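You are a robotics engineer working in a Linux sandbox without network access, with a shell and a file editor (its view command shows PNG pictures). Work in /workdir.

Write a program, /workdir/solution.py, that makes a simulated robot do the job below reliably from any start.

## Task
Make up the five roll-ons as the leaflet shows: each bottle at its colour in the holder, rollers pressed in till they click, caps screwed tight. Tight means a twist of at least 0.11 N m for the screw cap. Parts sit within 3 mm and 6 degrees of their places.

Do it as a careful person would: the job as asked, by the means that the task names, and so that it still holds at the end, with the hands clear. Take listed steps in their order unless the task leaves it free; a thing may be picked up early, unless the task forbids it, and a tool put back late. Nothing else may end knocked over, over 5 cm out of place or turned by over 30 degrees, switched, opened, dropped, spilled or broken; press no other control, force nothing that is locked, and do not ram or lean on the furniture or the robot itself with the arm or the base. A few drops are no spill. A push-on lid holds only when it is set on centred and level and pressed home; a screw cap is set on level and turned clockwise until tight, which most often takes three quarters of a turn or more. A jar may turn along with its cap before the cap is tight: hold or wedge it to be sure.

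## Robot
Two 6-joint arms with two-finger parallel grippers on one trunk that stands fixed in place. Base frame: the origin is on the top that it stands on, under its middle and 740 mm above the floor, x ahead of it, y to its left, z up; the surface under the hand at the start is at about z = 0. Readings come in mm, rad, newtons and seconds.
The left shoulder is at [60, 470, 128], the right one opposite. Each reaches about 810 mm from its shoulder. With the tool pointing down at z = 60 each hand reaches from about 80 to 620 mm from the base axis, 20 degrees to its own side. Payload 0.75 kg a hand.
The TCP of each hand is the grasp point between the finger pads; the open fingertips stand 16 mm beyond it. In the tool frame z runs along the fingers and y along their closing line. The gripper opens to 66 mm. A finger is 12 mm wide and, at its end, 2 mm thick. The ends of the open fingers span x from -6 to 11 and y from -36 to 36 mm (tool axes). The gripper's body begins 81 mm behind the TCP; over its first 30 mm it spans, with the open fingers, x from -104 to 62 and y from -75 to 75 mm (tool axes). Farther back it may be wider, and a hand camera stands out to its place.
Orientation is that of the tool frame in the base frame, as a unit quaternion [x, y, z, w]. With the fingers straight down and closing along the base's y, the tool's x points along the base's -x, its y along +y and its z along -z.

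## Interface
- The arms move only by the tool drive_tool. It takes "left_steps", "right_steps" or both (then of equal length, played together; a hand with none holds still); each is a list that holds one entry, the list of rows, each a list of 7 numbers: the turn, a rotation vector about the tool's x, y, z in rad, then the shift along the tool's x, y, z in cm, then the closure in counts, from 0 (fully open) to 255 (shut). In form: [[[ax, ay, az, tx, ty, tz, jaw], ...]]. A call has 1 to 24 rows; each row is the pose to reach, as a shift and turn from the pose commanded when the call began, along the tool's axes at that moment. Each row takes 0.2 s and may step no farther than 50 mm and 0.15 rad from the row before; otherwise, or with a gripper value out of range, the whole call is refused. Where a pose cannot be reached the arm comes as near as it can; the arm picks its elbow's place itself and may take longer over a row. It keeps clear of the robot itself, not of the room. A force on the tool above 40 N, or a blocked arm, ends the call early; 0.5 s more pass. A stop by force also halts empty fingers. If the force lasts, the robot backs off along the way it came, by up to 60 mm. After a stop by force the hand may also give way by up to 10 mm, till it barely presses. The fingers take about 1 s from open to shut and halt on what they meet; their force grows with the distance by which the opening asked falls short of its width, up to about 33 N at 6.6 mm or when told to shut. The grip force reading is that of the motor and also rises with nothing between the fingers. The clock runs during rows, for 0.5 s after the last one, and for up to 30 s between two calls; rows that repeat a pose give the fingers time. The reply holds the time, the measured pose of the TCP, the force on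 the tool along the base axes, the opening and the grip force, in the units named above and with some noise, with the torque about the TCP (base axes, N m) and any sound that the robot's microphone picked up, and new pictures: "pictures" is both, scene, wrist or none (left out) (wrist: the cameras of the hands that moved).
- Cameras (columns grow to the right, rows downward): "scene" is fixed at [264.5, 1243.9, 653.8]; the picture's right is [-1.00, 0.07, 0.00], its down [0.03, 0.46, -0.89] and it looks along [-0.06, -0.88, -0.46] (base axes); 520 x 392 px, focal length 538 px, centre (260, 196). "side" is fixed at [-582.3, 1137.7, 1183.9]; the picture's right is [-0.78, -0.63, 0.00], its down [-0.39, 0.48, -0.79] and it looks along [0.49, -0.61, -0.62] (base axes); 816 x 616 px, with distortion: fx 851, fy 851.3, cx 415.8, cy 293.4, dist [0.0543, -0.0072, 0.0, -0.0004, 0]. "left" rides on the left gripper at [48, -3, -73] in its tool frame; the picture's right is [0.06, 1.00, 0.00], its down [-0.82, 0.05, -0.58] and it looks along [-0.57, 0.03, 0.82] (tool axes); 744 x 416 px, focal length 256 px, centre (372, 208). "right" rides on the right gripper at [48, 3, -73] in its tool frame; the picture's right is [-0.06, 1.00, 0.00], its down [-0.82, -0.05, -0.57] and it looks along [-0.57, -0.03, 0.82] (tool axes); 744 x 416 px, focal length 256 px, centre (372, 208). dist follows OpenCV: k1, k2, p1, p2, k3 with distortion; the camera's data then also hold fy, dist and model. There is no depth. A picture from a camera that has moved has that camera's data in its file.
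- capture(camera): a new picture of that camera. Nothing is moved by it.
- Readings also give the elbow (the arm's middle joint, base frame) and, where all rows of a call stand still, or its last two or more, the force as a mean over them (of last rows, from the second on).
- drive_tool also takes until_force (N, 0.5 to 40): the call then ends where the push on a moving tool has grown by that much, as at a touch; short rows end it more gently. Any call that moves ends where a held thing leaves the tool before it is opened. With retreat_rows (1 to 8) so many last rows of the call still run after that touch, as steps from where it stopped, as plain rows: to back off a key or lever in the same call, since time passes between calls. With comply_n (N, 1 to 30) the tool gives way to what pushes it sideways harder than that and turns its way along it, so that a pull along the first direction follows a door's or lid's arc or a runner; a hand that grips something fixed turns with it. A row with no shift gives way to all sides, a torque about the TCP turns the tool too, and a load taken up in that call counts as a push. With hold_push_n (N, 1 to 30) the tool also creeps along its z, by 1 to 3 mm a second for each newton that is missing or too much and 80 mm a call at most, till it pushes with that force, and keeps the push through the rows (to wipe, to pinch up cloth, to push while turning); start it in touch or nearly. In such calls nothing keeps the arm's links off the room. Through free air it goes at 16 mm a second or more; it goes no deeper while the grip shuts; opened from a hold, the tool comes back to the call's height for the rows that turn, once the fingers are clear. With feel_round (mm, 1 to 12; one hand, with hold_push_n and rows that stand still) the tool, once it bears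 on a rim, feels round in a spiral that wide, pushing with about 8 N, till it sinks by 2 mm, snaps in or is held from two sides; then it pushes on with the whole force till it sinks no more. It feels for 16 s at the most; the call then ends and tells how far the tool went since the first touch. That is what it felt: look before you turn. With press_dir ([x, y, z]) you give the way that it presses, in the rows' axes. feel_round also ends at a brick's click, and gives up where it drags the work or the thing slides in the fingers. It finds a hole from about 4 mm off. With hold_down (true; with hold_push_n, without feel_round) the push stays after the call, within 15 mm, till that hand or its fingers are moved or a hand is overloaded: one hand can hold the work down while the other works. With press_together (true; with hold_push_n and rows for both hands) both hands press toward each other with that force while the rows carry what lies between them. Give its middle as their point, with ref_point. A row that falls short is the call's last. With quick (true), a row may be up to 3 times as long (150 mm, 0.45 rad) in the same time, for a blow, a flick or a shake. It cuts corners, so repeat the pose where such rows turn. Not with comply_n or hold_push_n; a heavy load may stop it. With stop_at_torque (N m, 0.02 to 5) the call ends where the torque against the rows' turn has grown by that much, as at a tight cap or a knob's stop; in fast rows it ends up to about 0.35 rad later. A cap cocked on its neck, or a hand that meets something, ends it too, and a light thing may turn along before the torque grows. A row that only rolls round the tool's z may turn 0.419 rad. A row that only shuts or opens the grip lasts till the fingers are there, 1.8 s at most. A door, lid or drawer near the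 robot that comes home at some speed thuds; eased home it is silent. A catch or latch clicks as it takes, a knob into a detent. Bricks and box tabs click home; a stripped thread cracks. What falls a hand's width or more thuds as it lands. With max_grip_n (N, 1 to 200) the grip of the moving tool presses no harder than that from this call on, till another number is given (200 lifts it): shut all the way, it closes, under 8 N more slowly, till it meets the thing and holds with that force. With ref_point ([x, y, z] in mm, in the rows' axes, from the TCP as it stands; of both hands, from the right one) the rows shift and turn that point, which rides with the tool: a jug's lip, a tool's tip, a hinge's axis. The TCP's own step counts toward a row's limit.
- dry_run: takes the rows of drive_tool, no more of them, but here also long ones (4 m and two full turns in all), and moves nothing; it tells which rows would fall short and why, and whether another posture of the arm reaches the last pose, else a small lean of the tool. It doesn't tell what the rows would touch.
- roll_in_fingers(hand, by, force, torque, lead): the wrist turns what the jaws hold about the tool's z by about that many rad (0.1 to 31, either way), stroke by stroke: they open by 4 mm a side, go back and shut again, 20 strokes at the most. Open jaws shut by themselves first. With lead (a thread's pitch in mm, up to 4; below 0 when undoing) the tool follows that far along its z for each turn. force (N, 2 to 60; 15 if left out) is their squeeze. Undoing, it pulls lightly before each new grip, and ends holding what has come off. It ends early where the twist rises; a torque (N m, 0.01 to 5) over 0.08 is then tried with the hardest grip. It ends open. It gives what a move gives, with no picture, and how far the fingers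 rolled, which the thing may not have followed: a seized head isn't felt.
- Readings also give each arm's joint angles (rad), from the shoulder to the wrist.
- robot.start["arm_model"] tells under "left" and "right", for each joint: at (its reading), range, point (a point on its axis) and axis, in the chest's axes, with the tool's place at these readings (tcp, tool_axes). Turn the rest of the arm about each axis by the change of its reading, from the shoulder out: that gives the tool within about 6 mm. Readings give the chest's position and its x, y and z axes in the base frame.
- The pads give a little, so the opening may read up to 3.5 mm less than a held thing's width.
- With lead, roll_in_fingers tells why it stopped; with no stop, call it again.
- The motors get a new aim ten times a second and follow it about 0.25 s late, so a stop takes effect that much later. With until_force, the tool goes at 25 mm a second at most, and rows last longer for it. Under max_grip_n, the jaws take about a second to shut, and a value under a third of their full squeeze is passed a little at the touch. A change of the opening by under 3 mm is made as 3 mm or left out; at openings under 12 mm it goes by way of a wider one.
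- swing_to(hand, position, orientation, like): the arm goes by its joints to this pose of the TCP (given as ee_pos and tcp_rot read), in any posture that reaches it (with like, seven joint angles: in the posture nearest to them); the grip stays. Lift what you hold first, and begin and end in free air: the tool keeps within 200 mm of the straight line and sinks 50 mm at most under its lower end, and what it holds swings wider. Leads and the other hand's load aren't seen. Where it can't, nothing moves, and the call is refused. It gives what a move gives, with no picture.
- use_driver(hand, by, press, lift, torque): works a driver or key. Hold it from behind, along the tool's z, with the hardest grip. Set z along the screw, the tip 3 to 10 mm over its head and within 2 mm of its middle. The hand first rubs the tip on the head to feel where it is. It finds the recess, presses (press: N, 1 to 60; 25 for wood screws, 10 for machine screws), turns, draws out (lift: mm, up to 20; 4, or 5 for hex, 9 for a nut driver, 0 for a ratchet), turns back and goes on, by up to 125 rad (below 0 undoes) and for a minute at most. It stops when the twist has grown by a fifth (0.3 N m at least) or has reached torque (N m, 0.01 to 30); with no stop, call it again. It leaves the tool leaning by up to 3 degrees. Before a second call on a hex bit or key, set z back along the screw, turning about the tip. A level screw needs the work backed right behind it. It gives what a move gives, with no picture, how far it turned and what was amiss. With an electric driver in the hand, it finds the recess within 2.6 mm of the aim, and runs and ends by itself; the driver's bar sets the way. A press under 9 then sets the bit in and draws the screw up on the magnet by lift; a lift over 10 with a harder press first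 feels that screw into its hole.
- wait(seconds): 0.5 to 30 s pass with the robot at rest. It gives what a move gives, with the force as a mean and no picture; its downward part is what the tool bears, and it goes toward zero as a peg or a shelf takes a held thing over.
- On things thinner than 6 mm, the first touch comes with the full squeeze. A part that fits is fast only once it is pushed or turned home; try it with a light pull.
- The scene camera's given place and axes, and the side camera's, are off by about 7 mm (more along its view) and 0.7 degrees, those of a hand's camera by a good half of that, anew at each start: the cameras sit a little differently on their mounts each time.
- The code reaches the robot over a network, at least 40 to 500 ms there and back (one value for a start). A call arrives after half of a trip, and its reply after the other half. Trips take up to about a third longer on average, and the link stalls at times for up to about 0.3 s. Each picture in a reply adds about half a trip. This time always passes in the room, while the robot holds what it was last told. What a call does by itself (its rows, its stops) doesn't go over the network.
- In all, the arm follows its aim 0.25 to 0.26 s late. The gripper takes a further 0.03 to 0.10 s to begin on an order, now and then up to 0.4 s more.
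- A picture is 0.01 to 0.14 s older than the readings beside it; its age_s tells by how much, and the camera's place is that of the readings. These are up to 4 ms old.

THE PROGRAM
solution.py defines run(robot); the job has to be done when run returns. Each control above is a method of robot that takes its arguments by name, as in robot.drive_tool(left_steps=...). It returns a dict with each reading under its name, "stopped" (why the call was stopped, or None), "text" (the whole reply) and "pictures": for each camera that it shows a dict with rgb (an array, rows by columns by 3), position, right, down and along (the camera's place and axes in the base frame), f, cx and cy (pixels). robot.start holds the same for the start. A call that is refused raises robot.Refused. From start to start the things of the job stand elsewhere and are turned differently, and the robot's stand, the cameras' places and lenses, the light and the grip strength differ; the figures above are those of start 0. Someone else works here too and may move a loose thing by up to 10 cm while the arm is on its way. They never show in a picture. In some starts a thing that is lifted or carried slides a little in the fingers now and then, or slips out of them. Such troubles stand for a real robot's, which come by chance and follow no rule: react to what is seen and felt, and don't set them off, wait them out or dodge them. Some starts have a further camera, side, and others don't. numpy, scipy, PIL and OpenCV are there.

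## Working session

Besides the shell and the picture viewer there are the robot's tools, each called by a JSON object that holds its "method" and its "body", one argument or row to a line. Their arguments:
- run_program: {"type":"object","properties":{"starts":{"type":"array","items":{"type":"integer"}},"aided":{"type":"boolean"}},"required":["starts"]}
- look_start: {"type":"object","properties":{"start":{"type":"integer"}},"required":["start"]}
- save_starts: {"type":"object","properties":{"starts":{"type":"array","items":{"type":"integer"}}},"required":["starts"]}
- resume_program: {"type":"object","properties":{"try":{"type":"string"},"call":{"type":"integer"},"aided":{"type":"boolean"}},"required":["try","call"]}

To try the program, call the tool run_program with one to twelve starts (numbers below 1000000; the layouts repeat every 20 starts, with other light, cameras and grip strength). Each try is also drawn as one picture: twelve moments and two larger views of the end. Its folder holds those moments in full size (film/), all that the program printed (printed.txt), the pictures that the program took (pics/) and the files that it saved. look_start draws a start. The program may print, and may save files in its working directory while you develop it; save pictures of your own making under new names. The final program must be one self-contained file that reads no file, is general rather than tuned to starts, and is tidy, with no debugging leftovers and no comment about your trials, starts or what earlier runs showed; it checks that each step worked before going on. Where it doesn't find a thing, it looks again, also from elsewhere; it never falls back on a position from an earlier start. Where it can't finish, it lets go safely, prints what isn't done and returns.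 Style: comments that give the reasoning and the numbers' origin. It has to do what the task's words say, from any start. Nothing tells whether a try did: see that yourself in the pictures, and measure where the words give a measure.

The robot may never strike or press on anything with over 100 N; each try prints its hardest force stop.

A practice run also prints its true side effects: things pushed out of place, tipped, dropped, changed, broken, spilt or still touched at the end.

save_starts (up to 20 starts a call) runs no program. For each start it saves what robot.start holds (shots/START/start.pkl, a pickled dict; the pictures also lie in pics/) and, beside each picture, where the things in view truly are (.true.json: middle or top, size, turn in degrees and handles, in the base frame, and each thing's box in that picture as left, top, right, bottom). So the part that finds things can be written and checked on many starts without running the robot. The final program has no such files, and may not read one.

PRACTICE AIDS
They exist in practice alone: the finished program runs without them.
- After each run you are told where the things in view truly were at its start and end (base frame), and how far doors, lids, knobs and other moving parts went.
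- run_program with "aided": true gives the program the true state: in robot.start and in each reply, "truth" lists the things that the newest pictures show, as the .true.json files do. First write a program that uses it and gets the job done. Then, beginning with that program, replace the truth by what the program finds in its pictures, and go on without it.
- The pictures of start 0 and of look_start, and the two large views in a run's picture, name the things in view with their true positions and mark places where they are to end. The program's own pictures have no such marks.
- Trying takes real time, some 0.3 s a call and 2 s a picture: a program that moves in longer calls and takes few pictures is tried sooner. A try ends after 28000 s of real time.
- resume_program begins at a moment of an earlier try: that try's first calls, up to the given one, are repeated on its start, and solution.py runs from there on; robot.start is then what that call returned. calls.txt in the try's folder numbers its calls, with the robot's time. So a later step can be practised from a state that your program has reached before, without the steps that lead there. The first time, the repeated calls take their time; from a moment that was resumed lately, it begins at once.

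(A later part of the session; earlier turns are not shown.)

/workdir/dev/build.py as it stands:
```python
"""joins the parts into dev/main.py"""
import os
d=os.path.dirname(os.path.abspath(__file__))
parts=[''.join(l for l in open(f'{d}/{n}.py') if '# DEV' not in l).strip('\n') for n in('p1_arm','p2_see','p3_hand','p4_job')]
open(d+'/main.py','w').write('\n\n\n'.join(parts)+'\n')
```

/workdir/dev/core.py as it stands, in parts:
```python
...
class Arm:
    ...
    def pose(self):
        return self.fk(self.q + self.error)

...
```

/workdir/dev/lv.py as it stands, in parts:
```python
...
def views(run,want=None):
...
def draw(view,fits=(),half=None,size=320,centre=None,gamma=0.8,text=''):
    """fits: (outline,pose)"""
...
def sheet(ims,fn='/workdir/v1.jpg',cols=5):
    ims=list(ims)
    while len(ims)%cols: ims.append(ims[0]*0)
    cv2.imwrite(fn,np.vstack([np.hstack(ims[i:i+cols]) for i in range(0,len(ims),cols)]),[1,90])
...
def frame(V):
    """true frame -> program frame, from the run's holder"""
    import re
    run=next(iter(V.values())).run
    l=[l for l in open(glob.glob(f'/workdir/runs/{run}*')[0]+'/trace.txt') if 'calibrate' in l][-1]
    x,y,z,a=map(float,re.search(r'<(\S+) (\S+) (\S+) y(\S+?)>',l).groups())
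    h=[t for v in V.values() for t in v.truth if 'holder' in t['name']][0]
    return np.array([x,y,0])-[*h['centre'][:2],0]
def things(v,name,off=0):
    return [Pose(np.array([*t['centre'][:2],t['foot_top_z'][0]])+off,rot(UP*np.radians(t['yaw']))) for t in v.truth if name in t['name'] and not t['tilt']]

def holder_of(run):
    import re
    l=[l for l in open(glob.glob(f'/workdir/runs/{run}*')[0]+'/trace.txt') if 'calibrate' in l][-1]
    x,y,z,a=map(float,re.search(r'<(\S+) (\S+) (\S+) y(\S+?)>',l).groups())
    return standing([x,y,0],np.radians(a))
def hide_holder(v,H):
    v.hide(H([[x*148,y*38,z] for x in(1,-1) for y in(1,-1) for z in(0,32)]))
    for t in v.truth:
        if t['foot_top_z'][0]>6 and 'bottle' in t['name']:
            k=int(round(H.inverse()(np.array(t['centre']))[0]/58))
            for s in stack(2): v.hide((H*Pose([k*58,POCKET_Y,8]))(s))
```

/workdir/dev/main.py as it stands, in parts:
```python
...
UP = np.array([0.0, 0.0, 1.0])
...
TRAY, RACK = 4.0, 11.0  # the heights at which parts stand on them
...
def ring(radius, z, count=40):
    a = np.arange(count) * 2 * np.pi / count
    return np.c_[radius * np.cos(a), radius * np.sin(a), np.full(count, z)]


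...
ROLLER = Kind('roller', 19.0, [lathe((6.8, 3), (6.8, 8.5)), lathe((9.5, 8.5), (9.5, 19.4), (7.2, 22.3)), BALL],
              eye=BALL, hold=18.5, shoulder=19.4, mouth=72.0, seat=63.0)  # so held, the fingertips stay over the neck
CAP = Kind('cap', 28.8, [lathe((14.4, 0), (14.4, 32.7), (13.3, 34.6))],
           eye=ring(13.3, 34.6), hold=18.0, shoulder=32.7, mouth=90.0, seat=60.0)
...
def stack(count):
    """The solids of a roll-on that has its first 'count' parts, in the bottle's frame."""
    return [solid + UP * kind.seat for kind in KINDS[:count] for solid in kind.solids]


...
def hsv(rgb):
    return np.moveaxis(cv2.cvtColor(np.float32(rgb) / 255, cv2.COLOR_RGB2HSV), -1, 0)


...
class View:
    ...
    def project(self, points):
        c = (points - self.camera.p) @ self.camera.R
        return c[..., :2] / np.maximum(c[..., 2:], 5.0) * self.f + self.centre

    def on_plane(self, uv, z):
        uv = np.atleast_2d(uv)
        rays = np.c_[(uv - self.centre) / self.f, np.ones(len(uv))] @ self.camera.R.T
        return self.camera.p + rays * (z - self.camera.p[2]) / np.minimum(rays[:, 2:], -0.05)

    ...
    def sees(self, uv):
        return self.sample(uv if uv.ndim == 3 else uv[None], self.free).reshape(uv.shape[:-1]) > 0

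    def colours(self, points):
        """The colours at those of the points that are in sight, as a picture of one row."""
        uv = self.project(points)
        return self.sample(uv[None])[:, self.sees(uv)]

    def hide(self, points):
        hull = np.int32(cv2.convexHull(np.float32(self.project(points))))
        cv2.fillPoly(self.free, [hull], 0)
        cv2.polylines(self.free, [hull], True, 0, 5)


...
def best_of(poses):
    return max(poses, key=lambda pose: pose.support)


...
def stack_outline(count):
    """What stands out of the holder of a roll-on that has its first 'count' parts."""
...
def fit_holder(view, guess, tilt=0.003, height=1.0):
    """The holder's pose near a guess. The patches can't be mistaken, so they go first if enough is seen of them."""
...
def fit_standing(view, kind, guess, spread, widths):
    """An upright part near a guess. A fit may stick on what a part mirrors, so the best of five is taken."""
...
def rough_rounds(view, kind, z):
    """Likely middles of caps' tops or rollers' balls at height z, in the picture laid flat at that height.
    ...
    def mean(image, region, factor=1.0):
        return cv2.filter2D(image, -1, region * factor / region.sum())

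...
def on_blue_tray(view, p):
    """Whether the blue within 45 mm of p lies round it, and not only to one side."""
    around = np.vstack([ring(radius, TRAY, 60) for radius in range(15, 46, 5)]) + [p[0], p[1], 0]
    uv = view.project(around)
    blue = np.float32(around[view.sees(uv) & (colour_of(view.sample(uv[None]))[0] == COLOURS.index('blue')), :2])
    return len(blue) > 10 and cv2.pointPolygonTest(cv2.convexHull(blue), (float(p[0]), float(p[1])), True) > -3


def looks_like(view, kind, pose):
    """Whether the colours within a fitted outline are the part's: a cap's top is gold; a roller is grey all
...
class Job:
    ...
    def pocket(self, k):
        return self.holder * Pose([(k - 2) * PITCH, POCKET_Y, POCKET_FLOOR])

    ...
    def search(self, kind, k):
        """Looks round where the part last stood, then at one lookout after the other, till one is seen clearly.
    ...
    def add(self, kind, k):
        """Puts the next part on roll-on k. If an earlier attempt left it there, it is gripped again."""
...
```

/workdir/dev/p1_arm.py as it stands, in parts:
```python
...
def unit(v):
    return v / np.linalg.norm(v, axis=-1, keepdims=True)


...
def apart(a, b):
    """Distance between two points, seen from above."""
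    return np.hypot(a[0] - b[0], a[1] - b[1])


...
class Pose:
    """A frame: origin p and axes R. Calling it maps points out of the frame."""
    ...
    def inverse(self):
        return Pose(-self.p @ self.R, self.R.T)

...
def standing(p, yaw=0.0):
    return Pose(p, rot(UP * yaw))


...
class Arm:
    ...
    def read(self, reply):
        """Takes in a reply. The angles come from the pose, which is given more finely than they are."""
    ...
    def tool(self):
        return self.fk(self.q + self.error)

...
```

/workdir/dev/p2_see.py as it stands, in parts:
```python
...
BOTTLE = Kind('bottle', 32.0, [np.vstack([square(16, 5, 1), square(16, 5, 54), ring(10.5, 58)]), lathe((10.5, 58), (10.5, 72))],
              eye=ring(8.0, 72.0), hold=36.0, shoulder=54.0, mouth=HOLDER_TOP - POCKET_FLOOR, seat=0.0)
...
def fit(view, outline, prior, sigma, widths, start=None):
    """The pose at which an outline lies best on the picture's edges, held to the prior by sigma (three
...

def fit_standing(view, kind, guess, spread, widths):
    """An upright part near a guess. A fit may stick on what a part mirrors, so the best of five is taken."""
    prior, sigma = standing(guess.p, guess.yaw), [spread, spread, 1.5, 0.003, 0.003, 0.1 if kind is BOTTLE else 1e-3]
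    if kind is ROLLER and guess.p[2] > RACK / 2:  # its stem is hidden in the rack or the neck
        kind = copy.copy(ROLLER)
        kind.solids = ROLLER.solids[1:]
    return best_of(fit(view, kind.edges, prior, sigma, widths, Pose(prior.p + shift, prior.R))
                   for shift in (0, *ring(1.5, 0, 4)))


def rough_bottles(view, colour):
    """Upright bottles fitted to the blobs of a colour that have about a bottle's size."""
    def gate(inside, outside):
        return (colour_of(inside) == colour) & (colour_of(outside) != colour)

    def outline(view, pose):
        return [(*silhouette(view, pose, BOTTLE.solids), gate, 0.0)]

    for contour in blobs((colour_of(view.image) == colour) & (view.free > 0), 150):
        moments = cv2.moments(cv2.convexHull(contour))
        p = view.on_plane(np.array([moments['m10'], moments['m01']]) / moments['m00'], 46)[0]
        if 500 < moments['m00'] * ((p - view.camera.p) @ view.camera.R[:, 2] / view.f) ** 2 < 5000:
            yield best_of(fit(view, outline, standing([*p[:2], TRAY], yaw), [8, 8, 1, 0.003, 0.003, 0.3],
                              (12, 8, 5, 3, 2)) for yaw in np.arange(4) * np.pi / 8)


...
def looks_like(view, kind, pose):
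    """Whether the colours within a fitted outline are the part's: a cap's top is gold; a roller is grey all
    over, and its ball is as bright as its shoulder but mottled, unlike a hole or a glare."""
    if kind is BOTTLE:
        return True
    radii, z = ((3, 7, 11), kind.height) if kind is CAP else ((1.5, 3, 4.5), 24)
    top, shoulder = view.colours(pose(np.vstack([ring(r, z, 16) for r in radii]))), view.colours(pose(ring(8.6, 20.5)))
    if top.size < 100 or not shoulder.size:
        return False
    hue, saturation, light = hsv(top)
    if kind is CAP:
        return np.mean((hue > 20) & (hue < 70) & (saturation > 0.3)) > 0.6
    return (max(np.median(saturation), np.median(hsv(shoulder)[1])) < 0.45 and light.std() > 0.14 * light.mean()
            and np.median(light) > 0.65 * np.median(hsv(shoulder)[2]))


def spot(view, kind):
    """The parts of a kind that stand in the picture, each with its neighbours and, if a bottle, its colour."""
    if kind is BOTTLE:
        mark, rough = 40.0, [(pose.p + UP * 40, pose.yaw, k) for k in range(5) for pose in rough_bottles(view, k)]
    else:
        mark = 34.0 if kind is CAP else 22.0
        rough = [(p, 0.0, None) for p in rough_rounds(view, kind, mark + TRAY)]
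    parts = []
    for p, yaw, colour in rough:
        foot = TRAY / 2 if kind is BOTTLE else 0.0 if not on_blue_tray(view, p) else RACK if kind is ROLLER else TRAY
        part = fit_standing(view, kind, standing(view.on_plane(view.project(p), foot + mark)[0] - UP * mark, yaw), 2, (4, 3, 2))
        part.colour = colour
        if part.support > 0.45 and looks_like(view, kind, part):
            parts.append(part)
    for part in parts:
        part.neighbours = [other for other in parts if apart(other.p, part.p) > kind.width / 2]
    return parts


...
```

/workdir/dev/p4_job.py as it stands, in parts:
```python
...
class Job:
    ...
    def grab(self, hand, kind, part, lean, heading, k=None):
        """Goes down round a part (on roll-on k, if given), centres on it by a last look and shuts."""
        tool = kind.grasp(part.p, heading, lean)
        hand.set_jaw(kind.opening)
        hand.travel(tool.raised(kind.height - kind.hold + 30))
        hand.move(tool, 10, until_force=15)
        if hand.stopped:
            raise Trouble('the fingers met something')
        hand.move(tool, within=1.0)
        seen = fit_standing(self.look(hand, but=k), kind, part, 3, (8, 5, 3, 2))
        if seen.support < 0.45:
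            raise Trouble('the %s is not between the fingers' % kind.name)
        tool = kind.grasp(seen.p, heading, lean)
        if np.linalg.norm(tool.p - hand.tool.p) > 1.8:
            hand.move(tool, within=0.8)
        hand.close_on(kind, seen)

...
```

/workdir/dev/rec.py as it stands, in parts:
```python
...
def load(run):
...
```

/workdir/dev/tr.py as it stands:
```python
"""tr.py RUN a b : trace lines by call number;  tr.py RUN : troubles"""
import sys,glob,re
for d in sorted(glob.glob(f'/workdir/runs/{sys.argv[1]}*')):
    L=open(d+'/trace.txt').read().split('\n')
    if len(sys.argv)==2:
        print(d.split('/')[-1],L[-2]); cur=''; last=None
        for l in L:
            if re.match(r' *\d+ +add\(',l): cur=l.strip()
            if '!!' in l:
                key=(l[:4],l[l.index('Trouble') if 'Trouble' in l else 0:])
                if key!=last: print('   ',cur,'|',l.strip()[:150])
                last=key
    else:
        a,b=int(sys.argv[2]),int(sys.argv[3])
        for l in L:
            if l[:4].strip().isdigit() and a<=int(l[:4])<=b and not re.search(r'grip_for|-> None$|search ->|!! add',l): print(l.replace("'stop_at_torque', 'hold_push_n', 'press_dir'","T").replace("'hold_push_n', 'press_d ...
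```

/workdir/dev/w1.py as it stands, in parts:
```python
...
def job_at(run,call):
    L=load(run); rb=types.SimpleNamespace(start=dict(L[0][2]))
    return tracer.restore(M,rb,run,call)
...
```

```bash
cd /workdir/dev; cat > y6.py <<'E'
from w1 import *
ims=[]
for run,n,kind,k,g in(('027_start53',265,BOTTLE,4,(359.8,112.2,7.3)),('027_start55',607,CAP,1,(243.5,48.6,8.2))):
    v=views(run,[n])[n]; j=job_at(run,n)
    for s in kind.solids: v.hide((v.tool*v.held)(s))
    for kk, count in enumerate(j.done):
        for solid in stack(count) if kk != k else (): v.hide(j.pocket(kk)(np.maximum(solid, [-np.inf, -np.inf, BOTTLE.mouth])))
    guess=Pose(g,j.holder.R)
    if kind is BOTTLE:
        off=j.holder.inverse()*j.pocket(k); p=fit_holder(v,guess*off.inverse()); o=holder_outline
    else:
        o=stack_outline(2); p=fit(v,o,guess,[2, 2, 1, 0.005, 0.005, 0.05], (8, 5, 3, 2))
    ims.append(draw(v,[(o,p)],size=560,half=210 if kind is BOTTLE else 110,centre=(372,208) if kind is BOTTLE else None,text='%d %.2f'%(p.count,p.support)))
sheet(ims,cols=2)
E
python y6.py
```

```text
(no output)
```

View /workdir/v1.jpg

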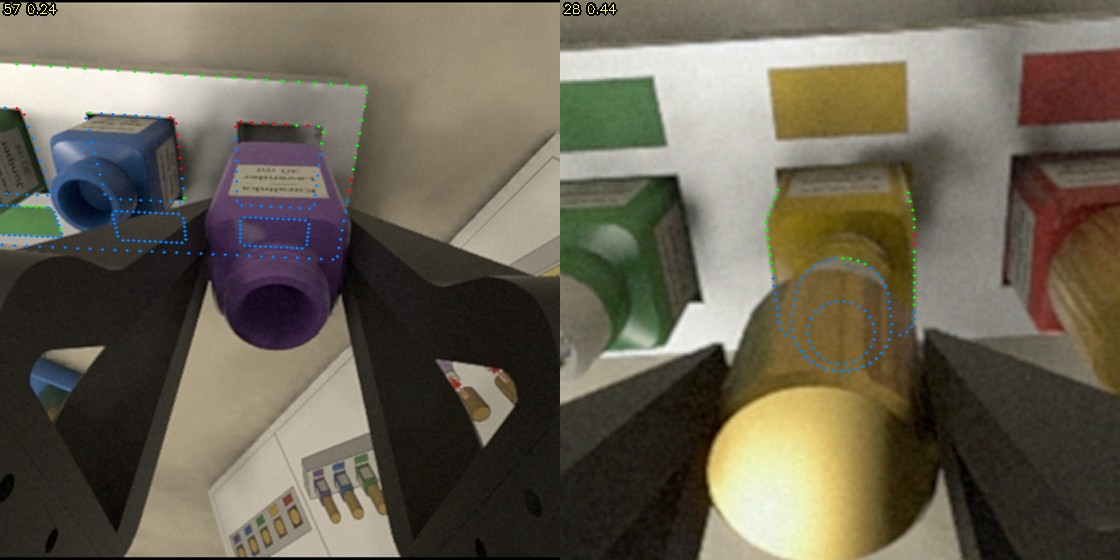

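```bash
cd /workdir/dev; python tr.py 027_start54 265 292 200; python tr.py 027_start54 580 600 200;  python tr.py 027_start54 735 765 200; cat w4.py
```

```text
 267   see_held(R) -> <243.0 -27.5 28.4 y90> held<-0.0 -0.0 28.6 y-180 s0.79 n46>
 268      ~ ['until_force'] <240.0 -31.2 28.0 y-90> F[-1.7 -3.7 -0.5] gap17.5 stopped in row 7 (right hand): the force on the tool changed by as much as was asked; the comma  q5 -0.37
 269   let_go(R) -> <240.2 -31.2 28.1 y-90> F[-0.9 -3.3 -1. ] gap32.5  
 270  set_down -> <239.8 -31.3 -0.0 y90>
 270  take(L,roller,0,<239.8 -31.3 -0.0 y90>,-0.09)
 275   spot(roller) -> []
 275   !! take Trouble('the roller is no longer there')
 275 clear_hands()
 280  find_holder_again(L) -> <258.9 91.1 0.0 y32>
 280 add(roller,0)
 280  search(roller,0)
 282   spot(roller) -> []
 287   spot(roller) -> [<320.9 -123.5 10.8 y0 s0.98 n45> <304.3 -266.0 11.0 y-0 s0.87 n41> <309.7 -218.5 10.8 y0 s0.88 n42>]
 289  bare_place(R,roller) -> <255.0 -30.0 0.0 y90>
 289  take(R,roller,0,<320.9 -123.5 10.8 y0 s0.98 n45>,-0.00)
 581   spot(roller) -> [<483.5 -160.8 0.7 y-0 s0.50 n20>]
 584  bare_place(R,roller) -> <240.0 -30.0 0.0 y90>
 584  take(R,roller,4,<295.6 -314.3 11.0 y-0 s0.52 n25>,-0.00)
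 588   spot(roller) -> []
 588   !! take Trouble('the roller is no longer there')
 588 clear_hands()
 592  find_holder_again(L) -> <258.9 91.1 0.0 y32>
 592 add(roller,4)
 592  search(roller,4)
 596   spot(roller) -> []
 598   spot(roller) -> []
 600   spot(roller) -> []
 737  bare_place(R,roller) -> <240.0 -30.0 0.0 y90>
 737  take(R,roller,4,<307.3 -176.0 10.9 y-0 s0.54 n26>,-0.00)
 741   spot(roller) -> []
 741   !! take Trouble('the roller is no longer there')
 741 clear_hands()
 746  find_holder_again(L) -> <258.9 91.1 0.0 y32>
 746 add(roller,4)
 746  search(roller,4)
 751   spot(roller) -> []
 754   spot(roller) -> []
 756   spot(roller) -> []
 758   spot(roller) -> []
 760   spot(roller) -> []
 763   spot(roller) -> []
# multi-start effect on roller / cap supports
from lv import *
import sys
from multiprocessing import Pool
kind={'r':ROLLER,'c':CAP}[sys.argv[1]]
def one(run):
    cv2.setNumThreads(1)
    out=[]
    V=views(run); off=frame(V); H=holder_of(run)
    for n,v in V.items():
        if v.kind or n<25: continue
        hide_holder(v,H); T=things(v,kind.name,off); mark=34. if kind is CAP else 22.
        for p in rough_rounds(v,kind,mark+TRAY):
            foot=0.0 if not on_blue_tray(v,p) else RACK if kind is ROLLER else TRAY
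            g=standing(v.on_plane(v.project(p),foot+mark)[0]-UP*mark)
            a=fit_standing(v,kind,g,2,(4,3,2))
            b=best_of([a]+[fit_standing(v,kind,standing(g.p+d),2,(3,2,2)) for d in ring(1.5,0,6)])
            t=min(T,key=lambda t:apart(t.p,b.p)) if T else None; ok=t is not None and apart(t.p,b.p)<12 and t.p[2]<20
            ob=apart(b.p,v.camera.p)/(v.camera.p[2]-mark)
            if looks_like(v,kind,b) and ob<.9 and (b.support<.58 if ok else b.support>.6):
                out.append((ok,b.support,draw(v,[(kind.edges,b)],size=150,text='%s %d\ns%.2f o%.2f\nx%.0f f%d'%(run[-2:],n,b.support,ob,b.p[0],foot))))
    return out
R=sorted(sum(list(map(one,sys.argv[2:])),[]),key=lambda r:r[:2])
print([int(r[0]) for r in R]); sheet([r[2] for r in R],cols=10)
```

```bash
cd /workdir/dev; grep -n "spot(roller) -> \[<" ../runs/027_start54/trace.txt | awk -F: '$1>0' | tail -12 | cut -c1-170; cat > y7.py <<'E'
from lv import *
V=views('027_start54'); off=frame(V); ims=[]
for n,v in V.items():
    if v.kind or not 270<n<790: continue
    T=[t for t in things(v,'roller',off) if t.p[2]<3]
    for t in T:
        if not v.sees(v.project(t(UP*[[22]])))[0] or len(ims)>=20 and n<740: continue
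        R=rough_rounds(v,ROLLER,26); d=min([apart(v.on_plane(v.project(r),22)[0],t.p) for r in R]+[99])
        p=fit_standing(v,ROLLER,t,3,(8,5,3,2))
        ims.append(draw(v,[(ROLLER.edges,p)][:n%2],size=200,half=30*130/(v.camera.p[2]-20),centre=v.project(t(UP*16)),text='%d %.0f %.0f\nd%.0f s%.2f %s'%(n,*t.p[:2],d,p.support,looks_like(v,ROLLER,p))))
sheet(ims[:28],cols=7)
E
python y7.py
```

```text
346: 575   spot(roller) -> [<318.3 -171.9 10.9 y-0 s0.48 n23>]
348: 581   spot(roller) -> [<483.5 -160.8 0.7 y-0 s0.50 n20>]
379: 649   spot(roller) -> [<294.6 -313.0 10.9 y0 s0.50 n24>]
406: 709   spot(roller) -> [<310.3 -129.7 10.8 y0 s0.48 n24>]
408: 716   spot(roller) -> [<307.3 -176.0 10.9 y-0 s0.54 n26> <303.8 -218.8 11.0 y0 s0.48 n24>]
410: 722   spot(roller) -> [<295.0 -314.1 10.9 y0 s0.52 n25>]
411: 725   spot(roller) -> [<528.1 165.1 -0.2 y-0 s0.65 n26>]
414: 734   spot(roller) -> [<485.7 -160.2 0.6 y0 s0.60 n24>]
441: 792   spot(roller) -> [<310.0 -129.2 10.9 y0 s0.50 n25>]
443: 799   spot(roller) -> [<155.7 -60.1 -0.2 y0 s0.86 n38> <307.9 -173.8 10.8 y-0 s0.52 n25>]
447: 806   spot(roller) -> [<154.6 -60.4 0.8 y0 s0.88 n60>]
457: 828   spot(roller) -> [<253.9 -29.5 0.6 y0 s0.86 n60>]
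```

View /workdir/v1.jpg

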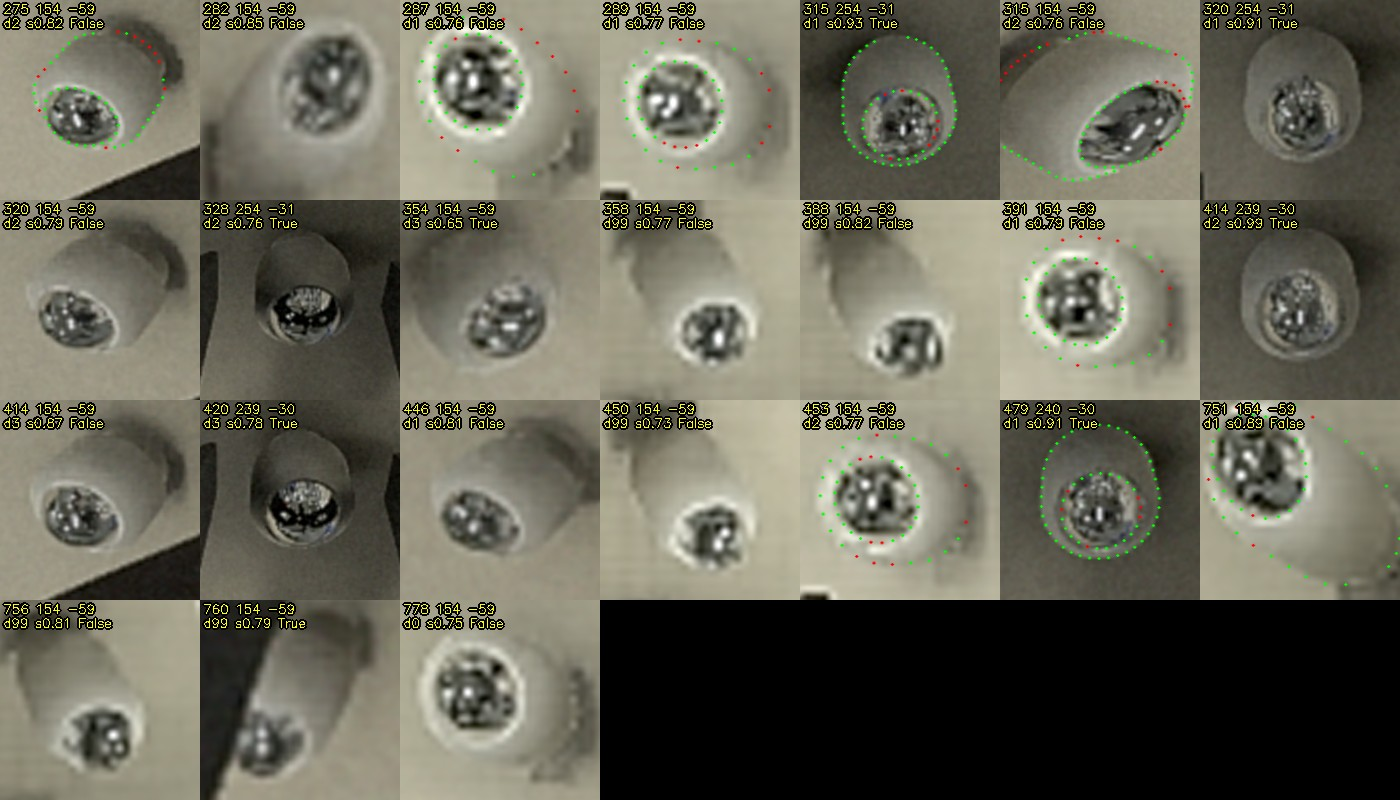

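```bash
cd /workdir/dev; cat > z1.py <<'E'
"""all round candidates with their colours"""
from lv import *
import sys,pickle,os
kind={'r':ROLLER,'c':CAP}[sys.argv[1]]; out=[]
for d in sorted(sum([glob.glob(f'/workdir/runs/{r}*') for r in sys.argv[2:]],[])):
    run=os.path.basename(d); V=views(run); off=frame(V); H=holder_of(run)
    for n,v in V.items():
        if v.kind or n<25 or v.tool.p[2]<55 or not v.truth: continue
        hide_holder(v,H); T=things(v,kind.name,off); mark=34. if kind is CAP else 22.; hit=set()
        for p in rough_rounds(v,kind,mark+TRAY):
            foot=0.0 if not on_blue_tray(v,p) else RACK if kind is ROLLER else TRAY
            b=fit_standing(v,kind,standing(v.on_plane(v.project(p),foot+mark)[0]-UP*mark),2,(4,3,2))
            t=min(T,key=lambda t:apart(t.p,b.p)) if T else None; ok=t is not None and apart(t.p,b.p)<12 and t.p[2]<20
            if ok: hit.add(id(t))
            if (b.support>.4 or ok) and 60<b.p[0]<440 and (np.abs(H.inverse()(b.p)[:2])>(150,45)).any():
                c=np.int32(v.project(b(UP*18))); r=int(26*256/((b(UP*18)-v.camera.p)@v.camera.R[:,2]))
                small=copy.copy(v); x0,y0=np.maximum(c-r,0); small.centre=v.centre-[x0,y0]
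                small.image,small.free,small.rgb=[a[y0:c[1]+r,x0:c[0]+r].copy() for a in(v.image,v.free,v.rgb)]; small.truth=None
                out.append(dict(run=run,n=n,ok=ok,pose=b,v=small,ob=apart(b.p,v.camera.p)/(v.camera.p[2]-mark),old=looks_like(v,kind,b),tz=t.p[2] if ok else None))
    print(run,len(out),flush=True)
pickle.dump(out,open(f'cand_{sys.argv[1]}.pkl','wb'))
E
time python z1.py r 026 027 | tail -1
```

```text
027_start57 3524
real	3m27.524s
user	3m27.188s
sys	0m3.001s
```

```bash
cd /workdir/dev; cat > z2.py <<'E'
from lv import *
import pickle
D=pickle.load(open('cand_r.pkl','rb')); F=[]
for d in D:
    v,p=d['v'],d['pose']
    top=v.colours(p(np.vstack([ring(r,24,16) for r in(1.5,3,4.5)]))); sh=v.colours(p(ring(8.6,20.5)))
    if top.size<100 or not sh.size: continue
    h,s,l=hsv(top); _,ss,sl=hsv(sh); L=l.reshape(-1)
    rough=np.abs(np.diff(L)).mean()/L.mean()
    d['f']=[p.support,max(np.median(s),np.median(ss)),l.std()/l.mean(),np.median(l)/np.median(sl),np.percentile(l,90)/np.median(sl),rough,np.median(sl),d['ob'],p.count]; F.append(d)
np.set_printoptions(precision=2)
names='support sat std med p90 rough shoulder ob count'.split()
for ok in(True,False):
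    X=np.array([d['f'] for d in F if d['ok']==ok and d['f'][0]>.5 and d['f'][1]<.45 and d['f'][2]>.14]); print(ok,len(X),sum(d['ok']==ok for d in F))
    for i,nm in enumerate(names): print('  %-8s'%nm,np.percentile(X[:,i],[0,1,5,25,50,75,95,99,100]))
G=sorted([d for d in F if not d['ok'] and d['f'][0]>.5 and d['f'][1]<.45 and d['f'][2]>.14],key=lambda d:-d['f'][0])
sheet([draw(d['v'],size=125,half=len(d['v'].rgb)*.4,centre=d['v'].project(d['pose'](UP*18)),text='%s %d s%.2f\nm%.2f p%.2f\nr%.2f'%(d['run'][-2:],d['n'],d['f'][0],*d['f'][3:6])) for d in G[:48]],cols=12)
pickle.dump(F,open('F.pkl','wb'))
E
python z2.py
```

```text
True 629 671
  support  [0.51 0.54 0.67 0.81 0.88 0.94 1.   1.   1.  ]
  sat      [0.06 0.07 0.08 0.11 0.13 0.17 0.26 0.3  0.31]
  std      [0.14 0.14 0.16 0.2  0.24 0.3  0.38 0.42 0.46]
  med      [0.52 0.54 0.64 0.76 0.84 0.93 1.17 1.52 2.  ]
  p90      [0.68 0.73 0.85 1.04 1.14 1.24 1.59 1.92 2.41]
  rough    [0.05 0.06 0.08 0.1  0.13 0.18 0.25 0.29 0.32]
  shoulder [0.21 0.26 0.3  0.37 0.43 0.49 0.58 0.64 0.68]
  ob       [0.01 0.03 0.07 0.31 0.42 0.59 1.07 1.14 1.49]
  count    [21.   25.   31.   39.   44.   54.   67.   80.44 91.  ]
False 296 2850
  support  [0.51 0.51 0.51 0.52 0.56 0.59 0.65 0.69 0.73]
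  sat      [0.04 0.04 0.05 0.09 0.17 0.32 0.42 0.45 0.45]
  std      [0.14 0.14 0.15 0.22 0.29 0.47 0.79 0.95 0.98]
  med      [0.04 0.1  0.15 0.27 0.49 1.16 1.62 2.03 2.74]
  p90      [0.16 0.21 0.28 0.49 0.68 1.37 2.03 2.67 3.14]
  rough    [0.04 0.05 0.06 0.07 0.11 0.17 0.25 0.3  0.34]
  shoulder [0.12 0.13 0.14 0.2  0.23 0.27 0.42 0.57 0.63]
  ob       [0.04 0.07 0.19 0.32 0.48 0.63 0.91 1.23 1.3 ]
  count    [19.   19.95 22.   25.   26.   28.   33.25 37.05 41.  ]
```

View /workdir/v1.jpg

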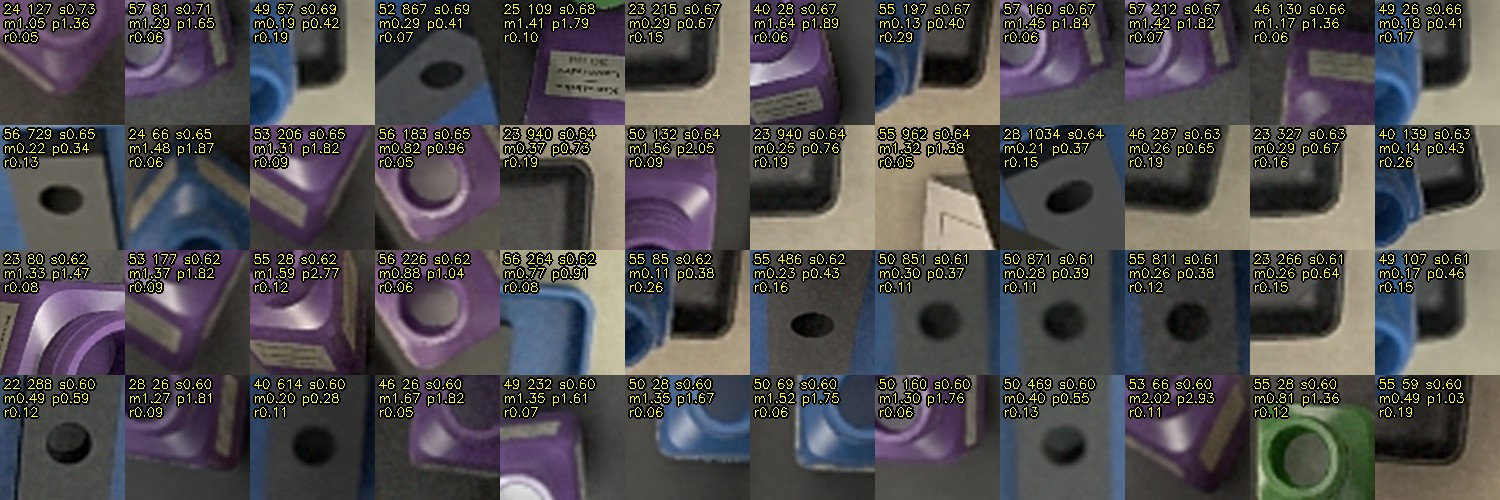

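```bash
cd /workdir/dev; cat > z3.py <<'E'
from lv import *
import pickle,re,collections
F=pickle.load(open('F.pkl','rb')); first={}
for r in {d['run'] for d in F}:
    m=re.search(r'(\d+) +add\(roller',open(f'/workdir/runs/{r}/trace.txt').read()); first[r]=int(m[1]) if m else 1e9
F=[d for d in F if d['ok'] or d['n']>first[d['run']]]
def rule(f,s=.6,sat=.4,std=.12,med=.45,p=.65): return f[0]>s and f[1]<sat and f[2]>std and f[3]>med and f[4]>p
for o in(dict(s=.5,sat=.45,std=.14,med=.65,p=0),{},dict(s=.55),dict(s=.5),dict(s=.55,p=0),dict(s=.6,p=0),dict(s=.6,std=.1,p=0),dict(s=.6,std=0,p=0),dict(s=.65,p=0)):
    print(o,'missed',sum(d['ok'] and not rule(d['f'],**o) for d in F),'false',sorted(round(d['f'][0],2) for d in F if not d['ok'] and rule(d['f'],**o))[::-1][:14])
G=[d for d in F if d['ok']!=rule(d['f'],p=0)]; G.sort(key=lambda d:(d['ok'],-d['f'][0]))
sheet([draw(d['v'],size=125,half=len(d['v'].rgb)*.4,centre=d['v'].project(d['pose'](UP*18)),text='%s %d s%.2f\nm%.2f d%.2f\n%s'%(d['run'][-2:],d['n'],d['f'][0],d['f'][3],d['f'][2],d['tz'])) for d in G[:48]],cols=12)
E
python z3.py
```

```text
{'s': 0.5, 'sat': 0.45, 'std': 0.14, 'med': 0.65, 'p': 0} missed 79 false [np.float64(0.64), np.float64(0.62), np.float64(0.6), np.float64(0.59), np.float64(0.57), np.float64(0.56), np.float64(0.56), np.float64(0.54), np.float64(0.54), np.float64(0.53), np.float64(0.52), np.float64(0.52), np.float64(0.52), np.float64(0.52)]
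{} missed 52 false [np.float64(0.74), np.float64(0.71), np.float64(0.69), np.float64(0.64), np.float64(0.6), np.float64(0.6)]
{'s': 0.55} missed 43 false [np.float64(0.74), np.float64(0.71), np.float64(0.69), np.float64(0.64), np.float64(0.6), np.float64(0.6), np.float64(0.59), np.float64(0.58), np.float64(0.58), np.float64(0.58), np.float64(0.58), np.float64(0.57), np.float64(0.57), np.float64(0.56)]
{'s': 0.5} missed 35 false [np.float64(0.74), np.float64(0.71), np.float64(0.69), np.float64(0.64), np.float64(0.6), np.float64(0.6), np.float64(0.59), np.float64(0.58), np.float64(0.58), np.float64(0.58), np.float64(0.58), np.float64(0.57), np.float64(0.57), np.float64(0.56)]
{'s': 0.55, 'p': 0} missed 43 false [np.float64(0.74), np.float64(0.71), np.float64(0.69), np.float64(0.64), np.float64(0.6), np.float64(0.6), np.float64(0.6), np.float64(0.6), np.float64(0.59), np.float64(0.58), np.float64(0.58), np.float64(0.58), np.float64(0.58), np.float64(0.58)]
{'s': 0.6, 'p': 0} missed 52 false [np.float64(0.74), np.float64(0.71), np.float64(0.69), np.float64(0.64), np.float64(0.6), np.float64(0.6), np.float64(0.6), np.float64(0.6)]
{'s': 0.6, 'std': 0.1, 'p': 0} missed 48 false [np.float64(0.74), np.float64(0.71), np.float64(0.69), np.float64(0.64), np.float64(0.63), np.float64(0.62), np.float64(0.6), np.float64(0.6), np.float64(0.6), np.float64(0.6)]
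{'s': 0.6, 'std': 0, 'p': 0} missed 47 false [np.float64(0.74), np.float64(0.71), np.float64(0.69), np.float64(0.68), np.float64(0.68), np.float64(0.67), np.float64(0.65), np.float64(0.65), np.float64(0.64), np.float64(0.64), np.float64(0.63), np.float64(0.63), np.float64(0.63), np.float64(0.63)]
{'s': 0.65, 'p': 0} missed 62 false [np.float64(0.74), np.float64(0.71), np.float64(0.69)]
```

View /workdir/v1.jpg

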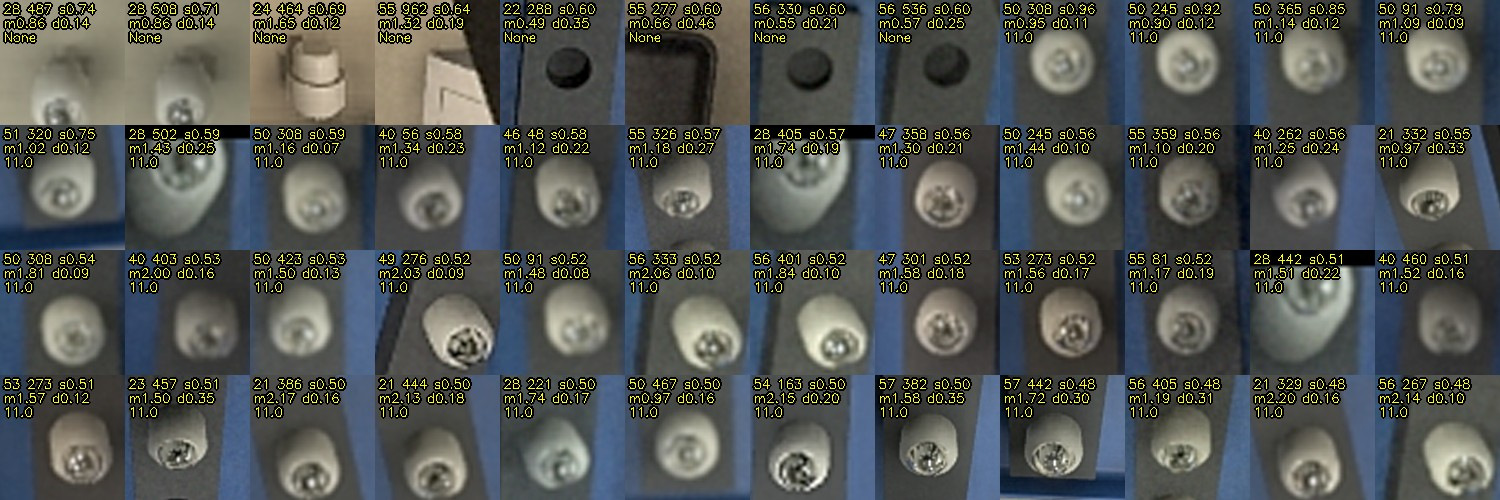

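```bash
cd /workdir/dev; cat > z4.py <<'E'
from lv import *
import pickle,re,collections
F=pickle.load(open('F.pkl','rb')); first={}
for r in {d['run'] for d in F}:
    m=re.search(r'(\d+) +add\(roller',open(f'/workdir/runs/{r}/trace.txt').read()); first[r]=int(m[1]) if m else 1e9
F=[d for d in F if d['ok'] or d['n']>first[d['run']] and d['f'][1]<.5]
print(len(F))
def feat(v,p):
    top=v.colours(p(np.vstack([ring(r,24,16) for r in(1.5,3,4.5)]))); sh=v.colours(p(ring(8.6,20.5)))
    if top.size<100 or not sh.size: return [0,1,0,0,0]
    h,s,l=hsv(top); _,ss,sl=hsv(sh)
    return [p.support,max(np.median(s),np.median(ss)),l.std()/l.mean(),np.median(l)/np.median(sl),p.p[2]]
np.set_printoptions(precision=2)
for d in F:
    v,p=d['v'],d['pose']; g=standing([*p.p[:2],RACK if p.p[2]>5 else 0])
    d['A']=feat(v,p)
    away=unit((g.p-v.camera.p)*[1,1,0])
    d['pB']=best_of([p]+[fit_standing(v,ROLLER,standing(g.p+away*s),2,(4,3,2)) for s in(-4,)]); d['B']=feat(v,d['pB'])
    d['pC']=best_of([p,fit_standing(v,ROLLER,g,3,(8,5,3,2))]); d['C']=feat(v,d['pC'])
for key in'ABC':
    T=np.array([d[key] for d in F if d['ok']]); N=np.array([d[key] for d in F if not d['ok']])
    print(key,'true support',np.percentile(T[:,0],[1,2,5,10,25]))
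    for rack in(1,0):
        t=T[(T[:,0]>.6)&((T[:,4]>5)==rack)]; n=N[(N[:,0]>.6)&((N[:,4]>5)==rack)&(N[:,1]<.4)&(N[:,2]>.09)]
        print('  rack',rack,len(t),'med',np.percentile(t[:,3],[0,1,5,50,99]),'std',np.percentile(t[:,2],[0,1,5]),'false',len(n),n[np.argsort(-n[:,3])][:12,[0,3]].T)
pickle.dump(F,open('F2.pkl','wb'))
E
time python z4.py
```

```text
1691
A true support [0.45 0.48 0.53 0.69 0.81]
  rack 1 533 med [0.56 0.64 0.69 0.85 1.31] std [0.09 0.13 0.15] false 14 [[0.6  0.6  0.6  0.6  0.61 0.69 0.61 0.61 0.62 0.65 0.64 0.6 ]
 [0.57 0.55 0.49 0.4  0.3  0.29 0.28 0.26 0.23 0.22 0.21 0.2 ]]
  rack 0 91 med [0.52 0.52 0.53 0.73 0.92] std [0.17 0.18 0.21] false 13 [[0.69 0.64 0.62 0.65 0.6  0.74 0.71 0.63 0.6  0.64 0.63 0.63]
 [1.65 1.32 1.23 0.96 0.95 0.86 0.86 0.74 0.66 0.37 0.29 0.26]]
B true support [0.46 0.5  0.55 0.71 0.82]
  rack 1 533 med [0.54 0.64 0.68 0.84 1.32] std [0.09 0.13 0.15] false 21 [[0.6  0.65 0.6  0.6  0.62 0.6  0.6  0.61 0.69 0.62 0.62 0.61]
 [1.21 0.63 0.57 0.53 0.5  0.49 0.4  0.3  0.29 0.28 0.27 0.26]]
  rack 0 91 med [0.52 0.52 0.53 0.73 0.96] std [0.17 0.18 0.21] false 16 [[0.69 0.64 0.66 0.61 0.67 0.65 0.6  0.74 0.71 0.62 0.63 0.6 ]
 [1.65 1.32 1.25 1.19 1.17 0.96 0.95 0.86 0.86 0.82 0.74 0.66]]
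C true support [0.49 0.53 0.71 0.77 0.82]
  rack 1 558 med [0.55 0.64 0.69 0.85 1.24] std [0.09 0.12 0.15] false 22 [[0.6  0.6  0.6  0.6  0.62 0.6  0.6  0.6  0.6  0.61 0.69 0.61]
 [0.66 0.57 0.55 0.55 0.53 0.49 0.49 0.45 0.4  0.3  0.29 0.28]]
  rack 0 91 med [0.52 0.52 0.53 0.73 0.92] std [0.17 0.18 0.21] false 16 [[0.79 0.64 0.62 0.65 0.6  0.74 0.71 0.65 0.61 0.63 0.61 0.6 ]
 [1.59 1.32 1.23 0.96 0.95 0.86 0.86 0.85 0.75 0.74 0.7  0.66]]
real	1m13.016s
user	1m13.077s
sys	0m0.128s
```

```bash
cd /workdir/dev; python - <<'E'
s=open('p2_see.py').read()
a=s.index('def fit_standing'); b=s.index('def rough_bottles')
s=s[:a]+'''def fit_standing(view, kind, guess):
    """An upright part near a guess. A fit may stick on what a part mirrors, so the best of several is taken."""
    prior, sigma = standing(guess.p, guess.yaw), [2.5, 2.5, 1.5, 0.003, 0.003, 0.1 if kind is BOTTLE else 1e-3]
    if kind is ROLLER and guess.p[2] > RACK / 2:  # its stem is hidden in the rack or the neck
        kind = copy.copy(ROLLER)
        kind.solids = ROLLER.solids[1:]
    return best_of(fit(view, kind.edges, prior, sigma, widths, Pose(prior.p + shift, prior.R))
                   for shift in (0, *ring(1.5, 0, 4)) for widths in ((4, 3, 2), (8, 5, 3, 2)))


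'''+s[b:]
s=s.replace('''a cap's top is gold; a roller is grey all
    over, and its ball is as bright as its shoulder but mottled, unlike a hole or a glare."""''','''a cap's top is gold; a roller is grey all
    over, and its ball is mottled and half as bright as its shoulder or more, unlike a hole or a glare."""''')
s=s.replace('''    return (max(np.median(saturation), np.median(hsv(shoulder)[1])) < 0.45 and light.std() > 0.14 * light.mean()
            and np.median(light) > 0.65 * np.median(hsv(shoulder)[2]))''','''    return (max(np.median(saturation), np.median(hsv(shoulder)[1])) < 0.4 and light.std() > 0.1 * light.mean()
            and 0.45 < np.median(light) / np.median(hsv(shoulder)[2]) < 1.4 and pose.support > 0.62)''')
s=s.replace('''standing(view.on_plane(view.project(p), foot + mark)[0] - UP * mark, yaw), 2, (4, 3, 2))''','''standing(view.on_plane(view.project(p), foot + mark)[0] - UP * mark, yaw))''')
open('p2_see.py','w').write(s)
s=open('p4_job.py').read()
s=s.replace("kind, part, 3, (8, 5, 3, 2))","kind, part)")
open('p4_job.py','w').write(s)
E
python build.py; sed -i 's/-UP\*mark),2,(4,3,2))/-UP*mark))/' z1.py; time python z1.py c 027 | tail -1;  cat > z5.py <<'E'
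from lv import *
import pickle,re,sys
kind={'r':ROLLER,'c':CAP}[sys.argv[1]]
F=pickle.load(open(f'cand_{sys.argv[1]}.pkl','rb')); first={}
for r in {d['run'] for d in F}:
    m=re.search(r'(\d+) +add\(roller',open(f'/workdir/runs/{r}/trace.txt').read()); first[r]=int(m[1]) if m else 1e9
F=[d for d in F if d['ok'] or d['n']>first[d['run']]]
np.set_printoptions(precision=2)
acc=lambda d:d['pose'].support>.5 and looks_like(d['v'],kind,d['pose'])
print('true',np.percentile([d['pose'].support for d in F if d['ok']],[0,1,2,5,10,25,50]),'missed',sum(d['ok'] and not acc(d) for d in F),'of',sum(d['ok'] for d in F),'false',sum(not d['ok'] and acc(d) for d in F))
G=[d for d in F if d['ok']!=acc(d)]; G.sort(key=lambda d:(d['ok'],-d['pose'].support))
sheet([draw(d['v'],size=125,half=len(d['v'].rgb)*.5,centre=d['v'].project(d['pose'](UP*18)),text='%s %d s%.2f\no%.2f z%.0f\n%s'%(d['run'][-2:],d['n'],d['pose'].support,d['ob'],d['pose'].p[2],d['tz'])) for d in G[:48]],cols=12)
E
python z5.py c
```

```text
027_start57 1716
true [0.5  0.61 0.64 0.7  0.73 0.79 0.85] missed 42 of 874 false 1
real	1m59.377s
user	1m58.539s
sys	0m2.582s
```

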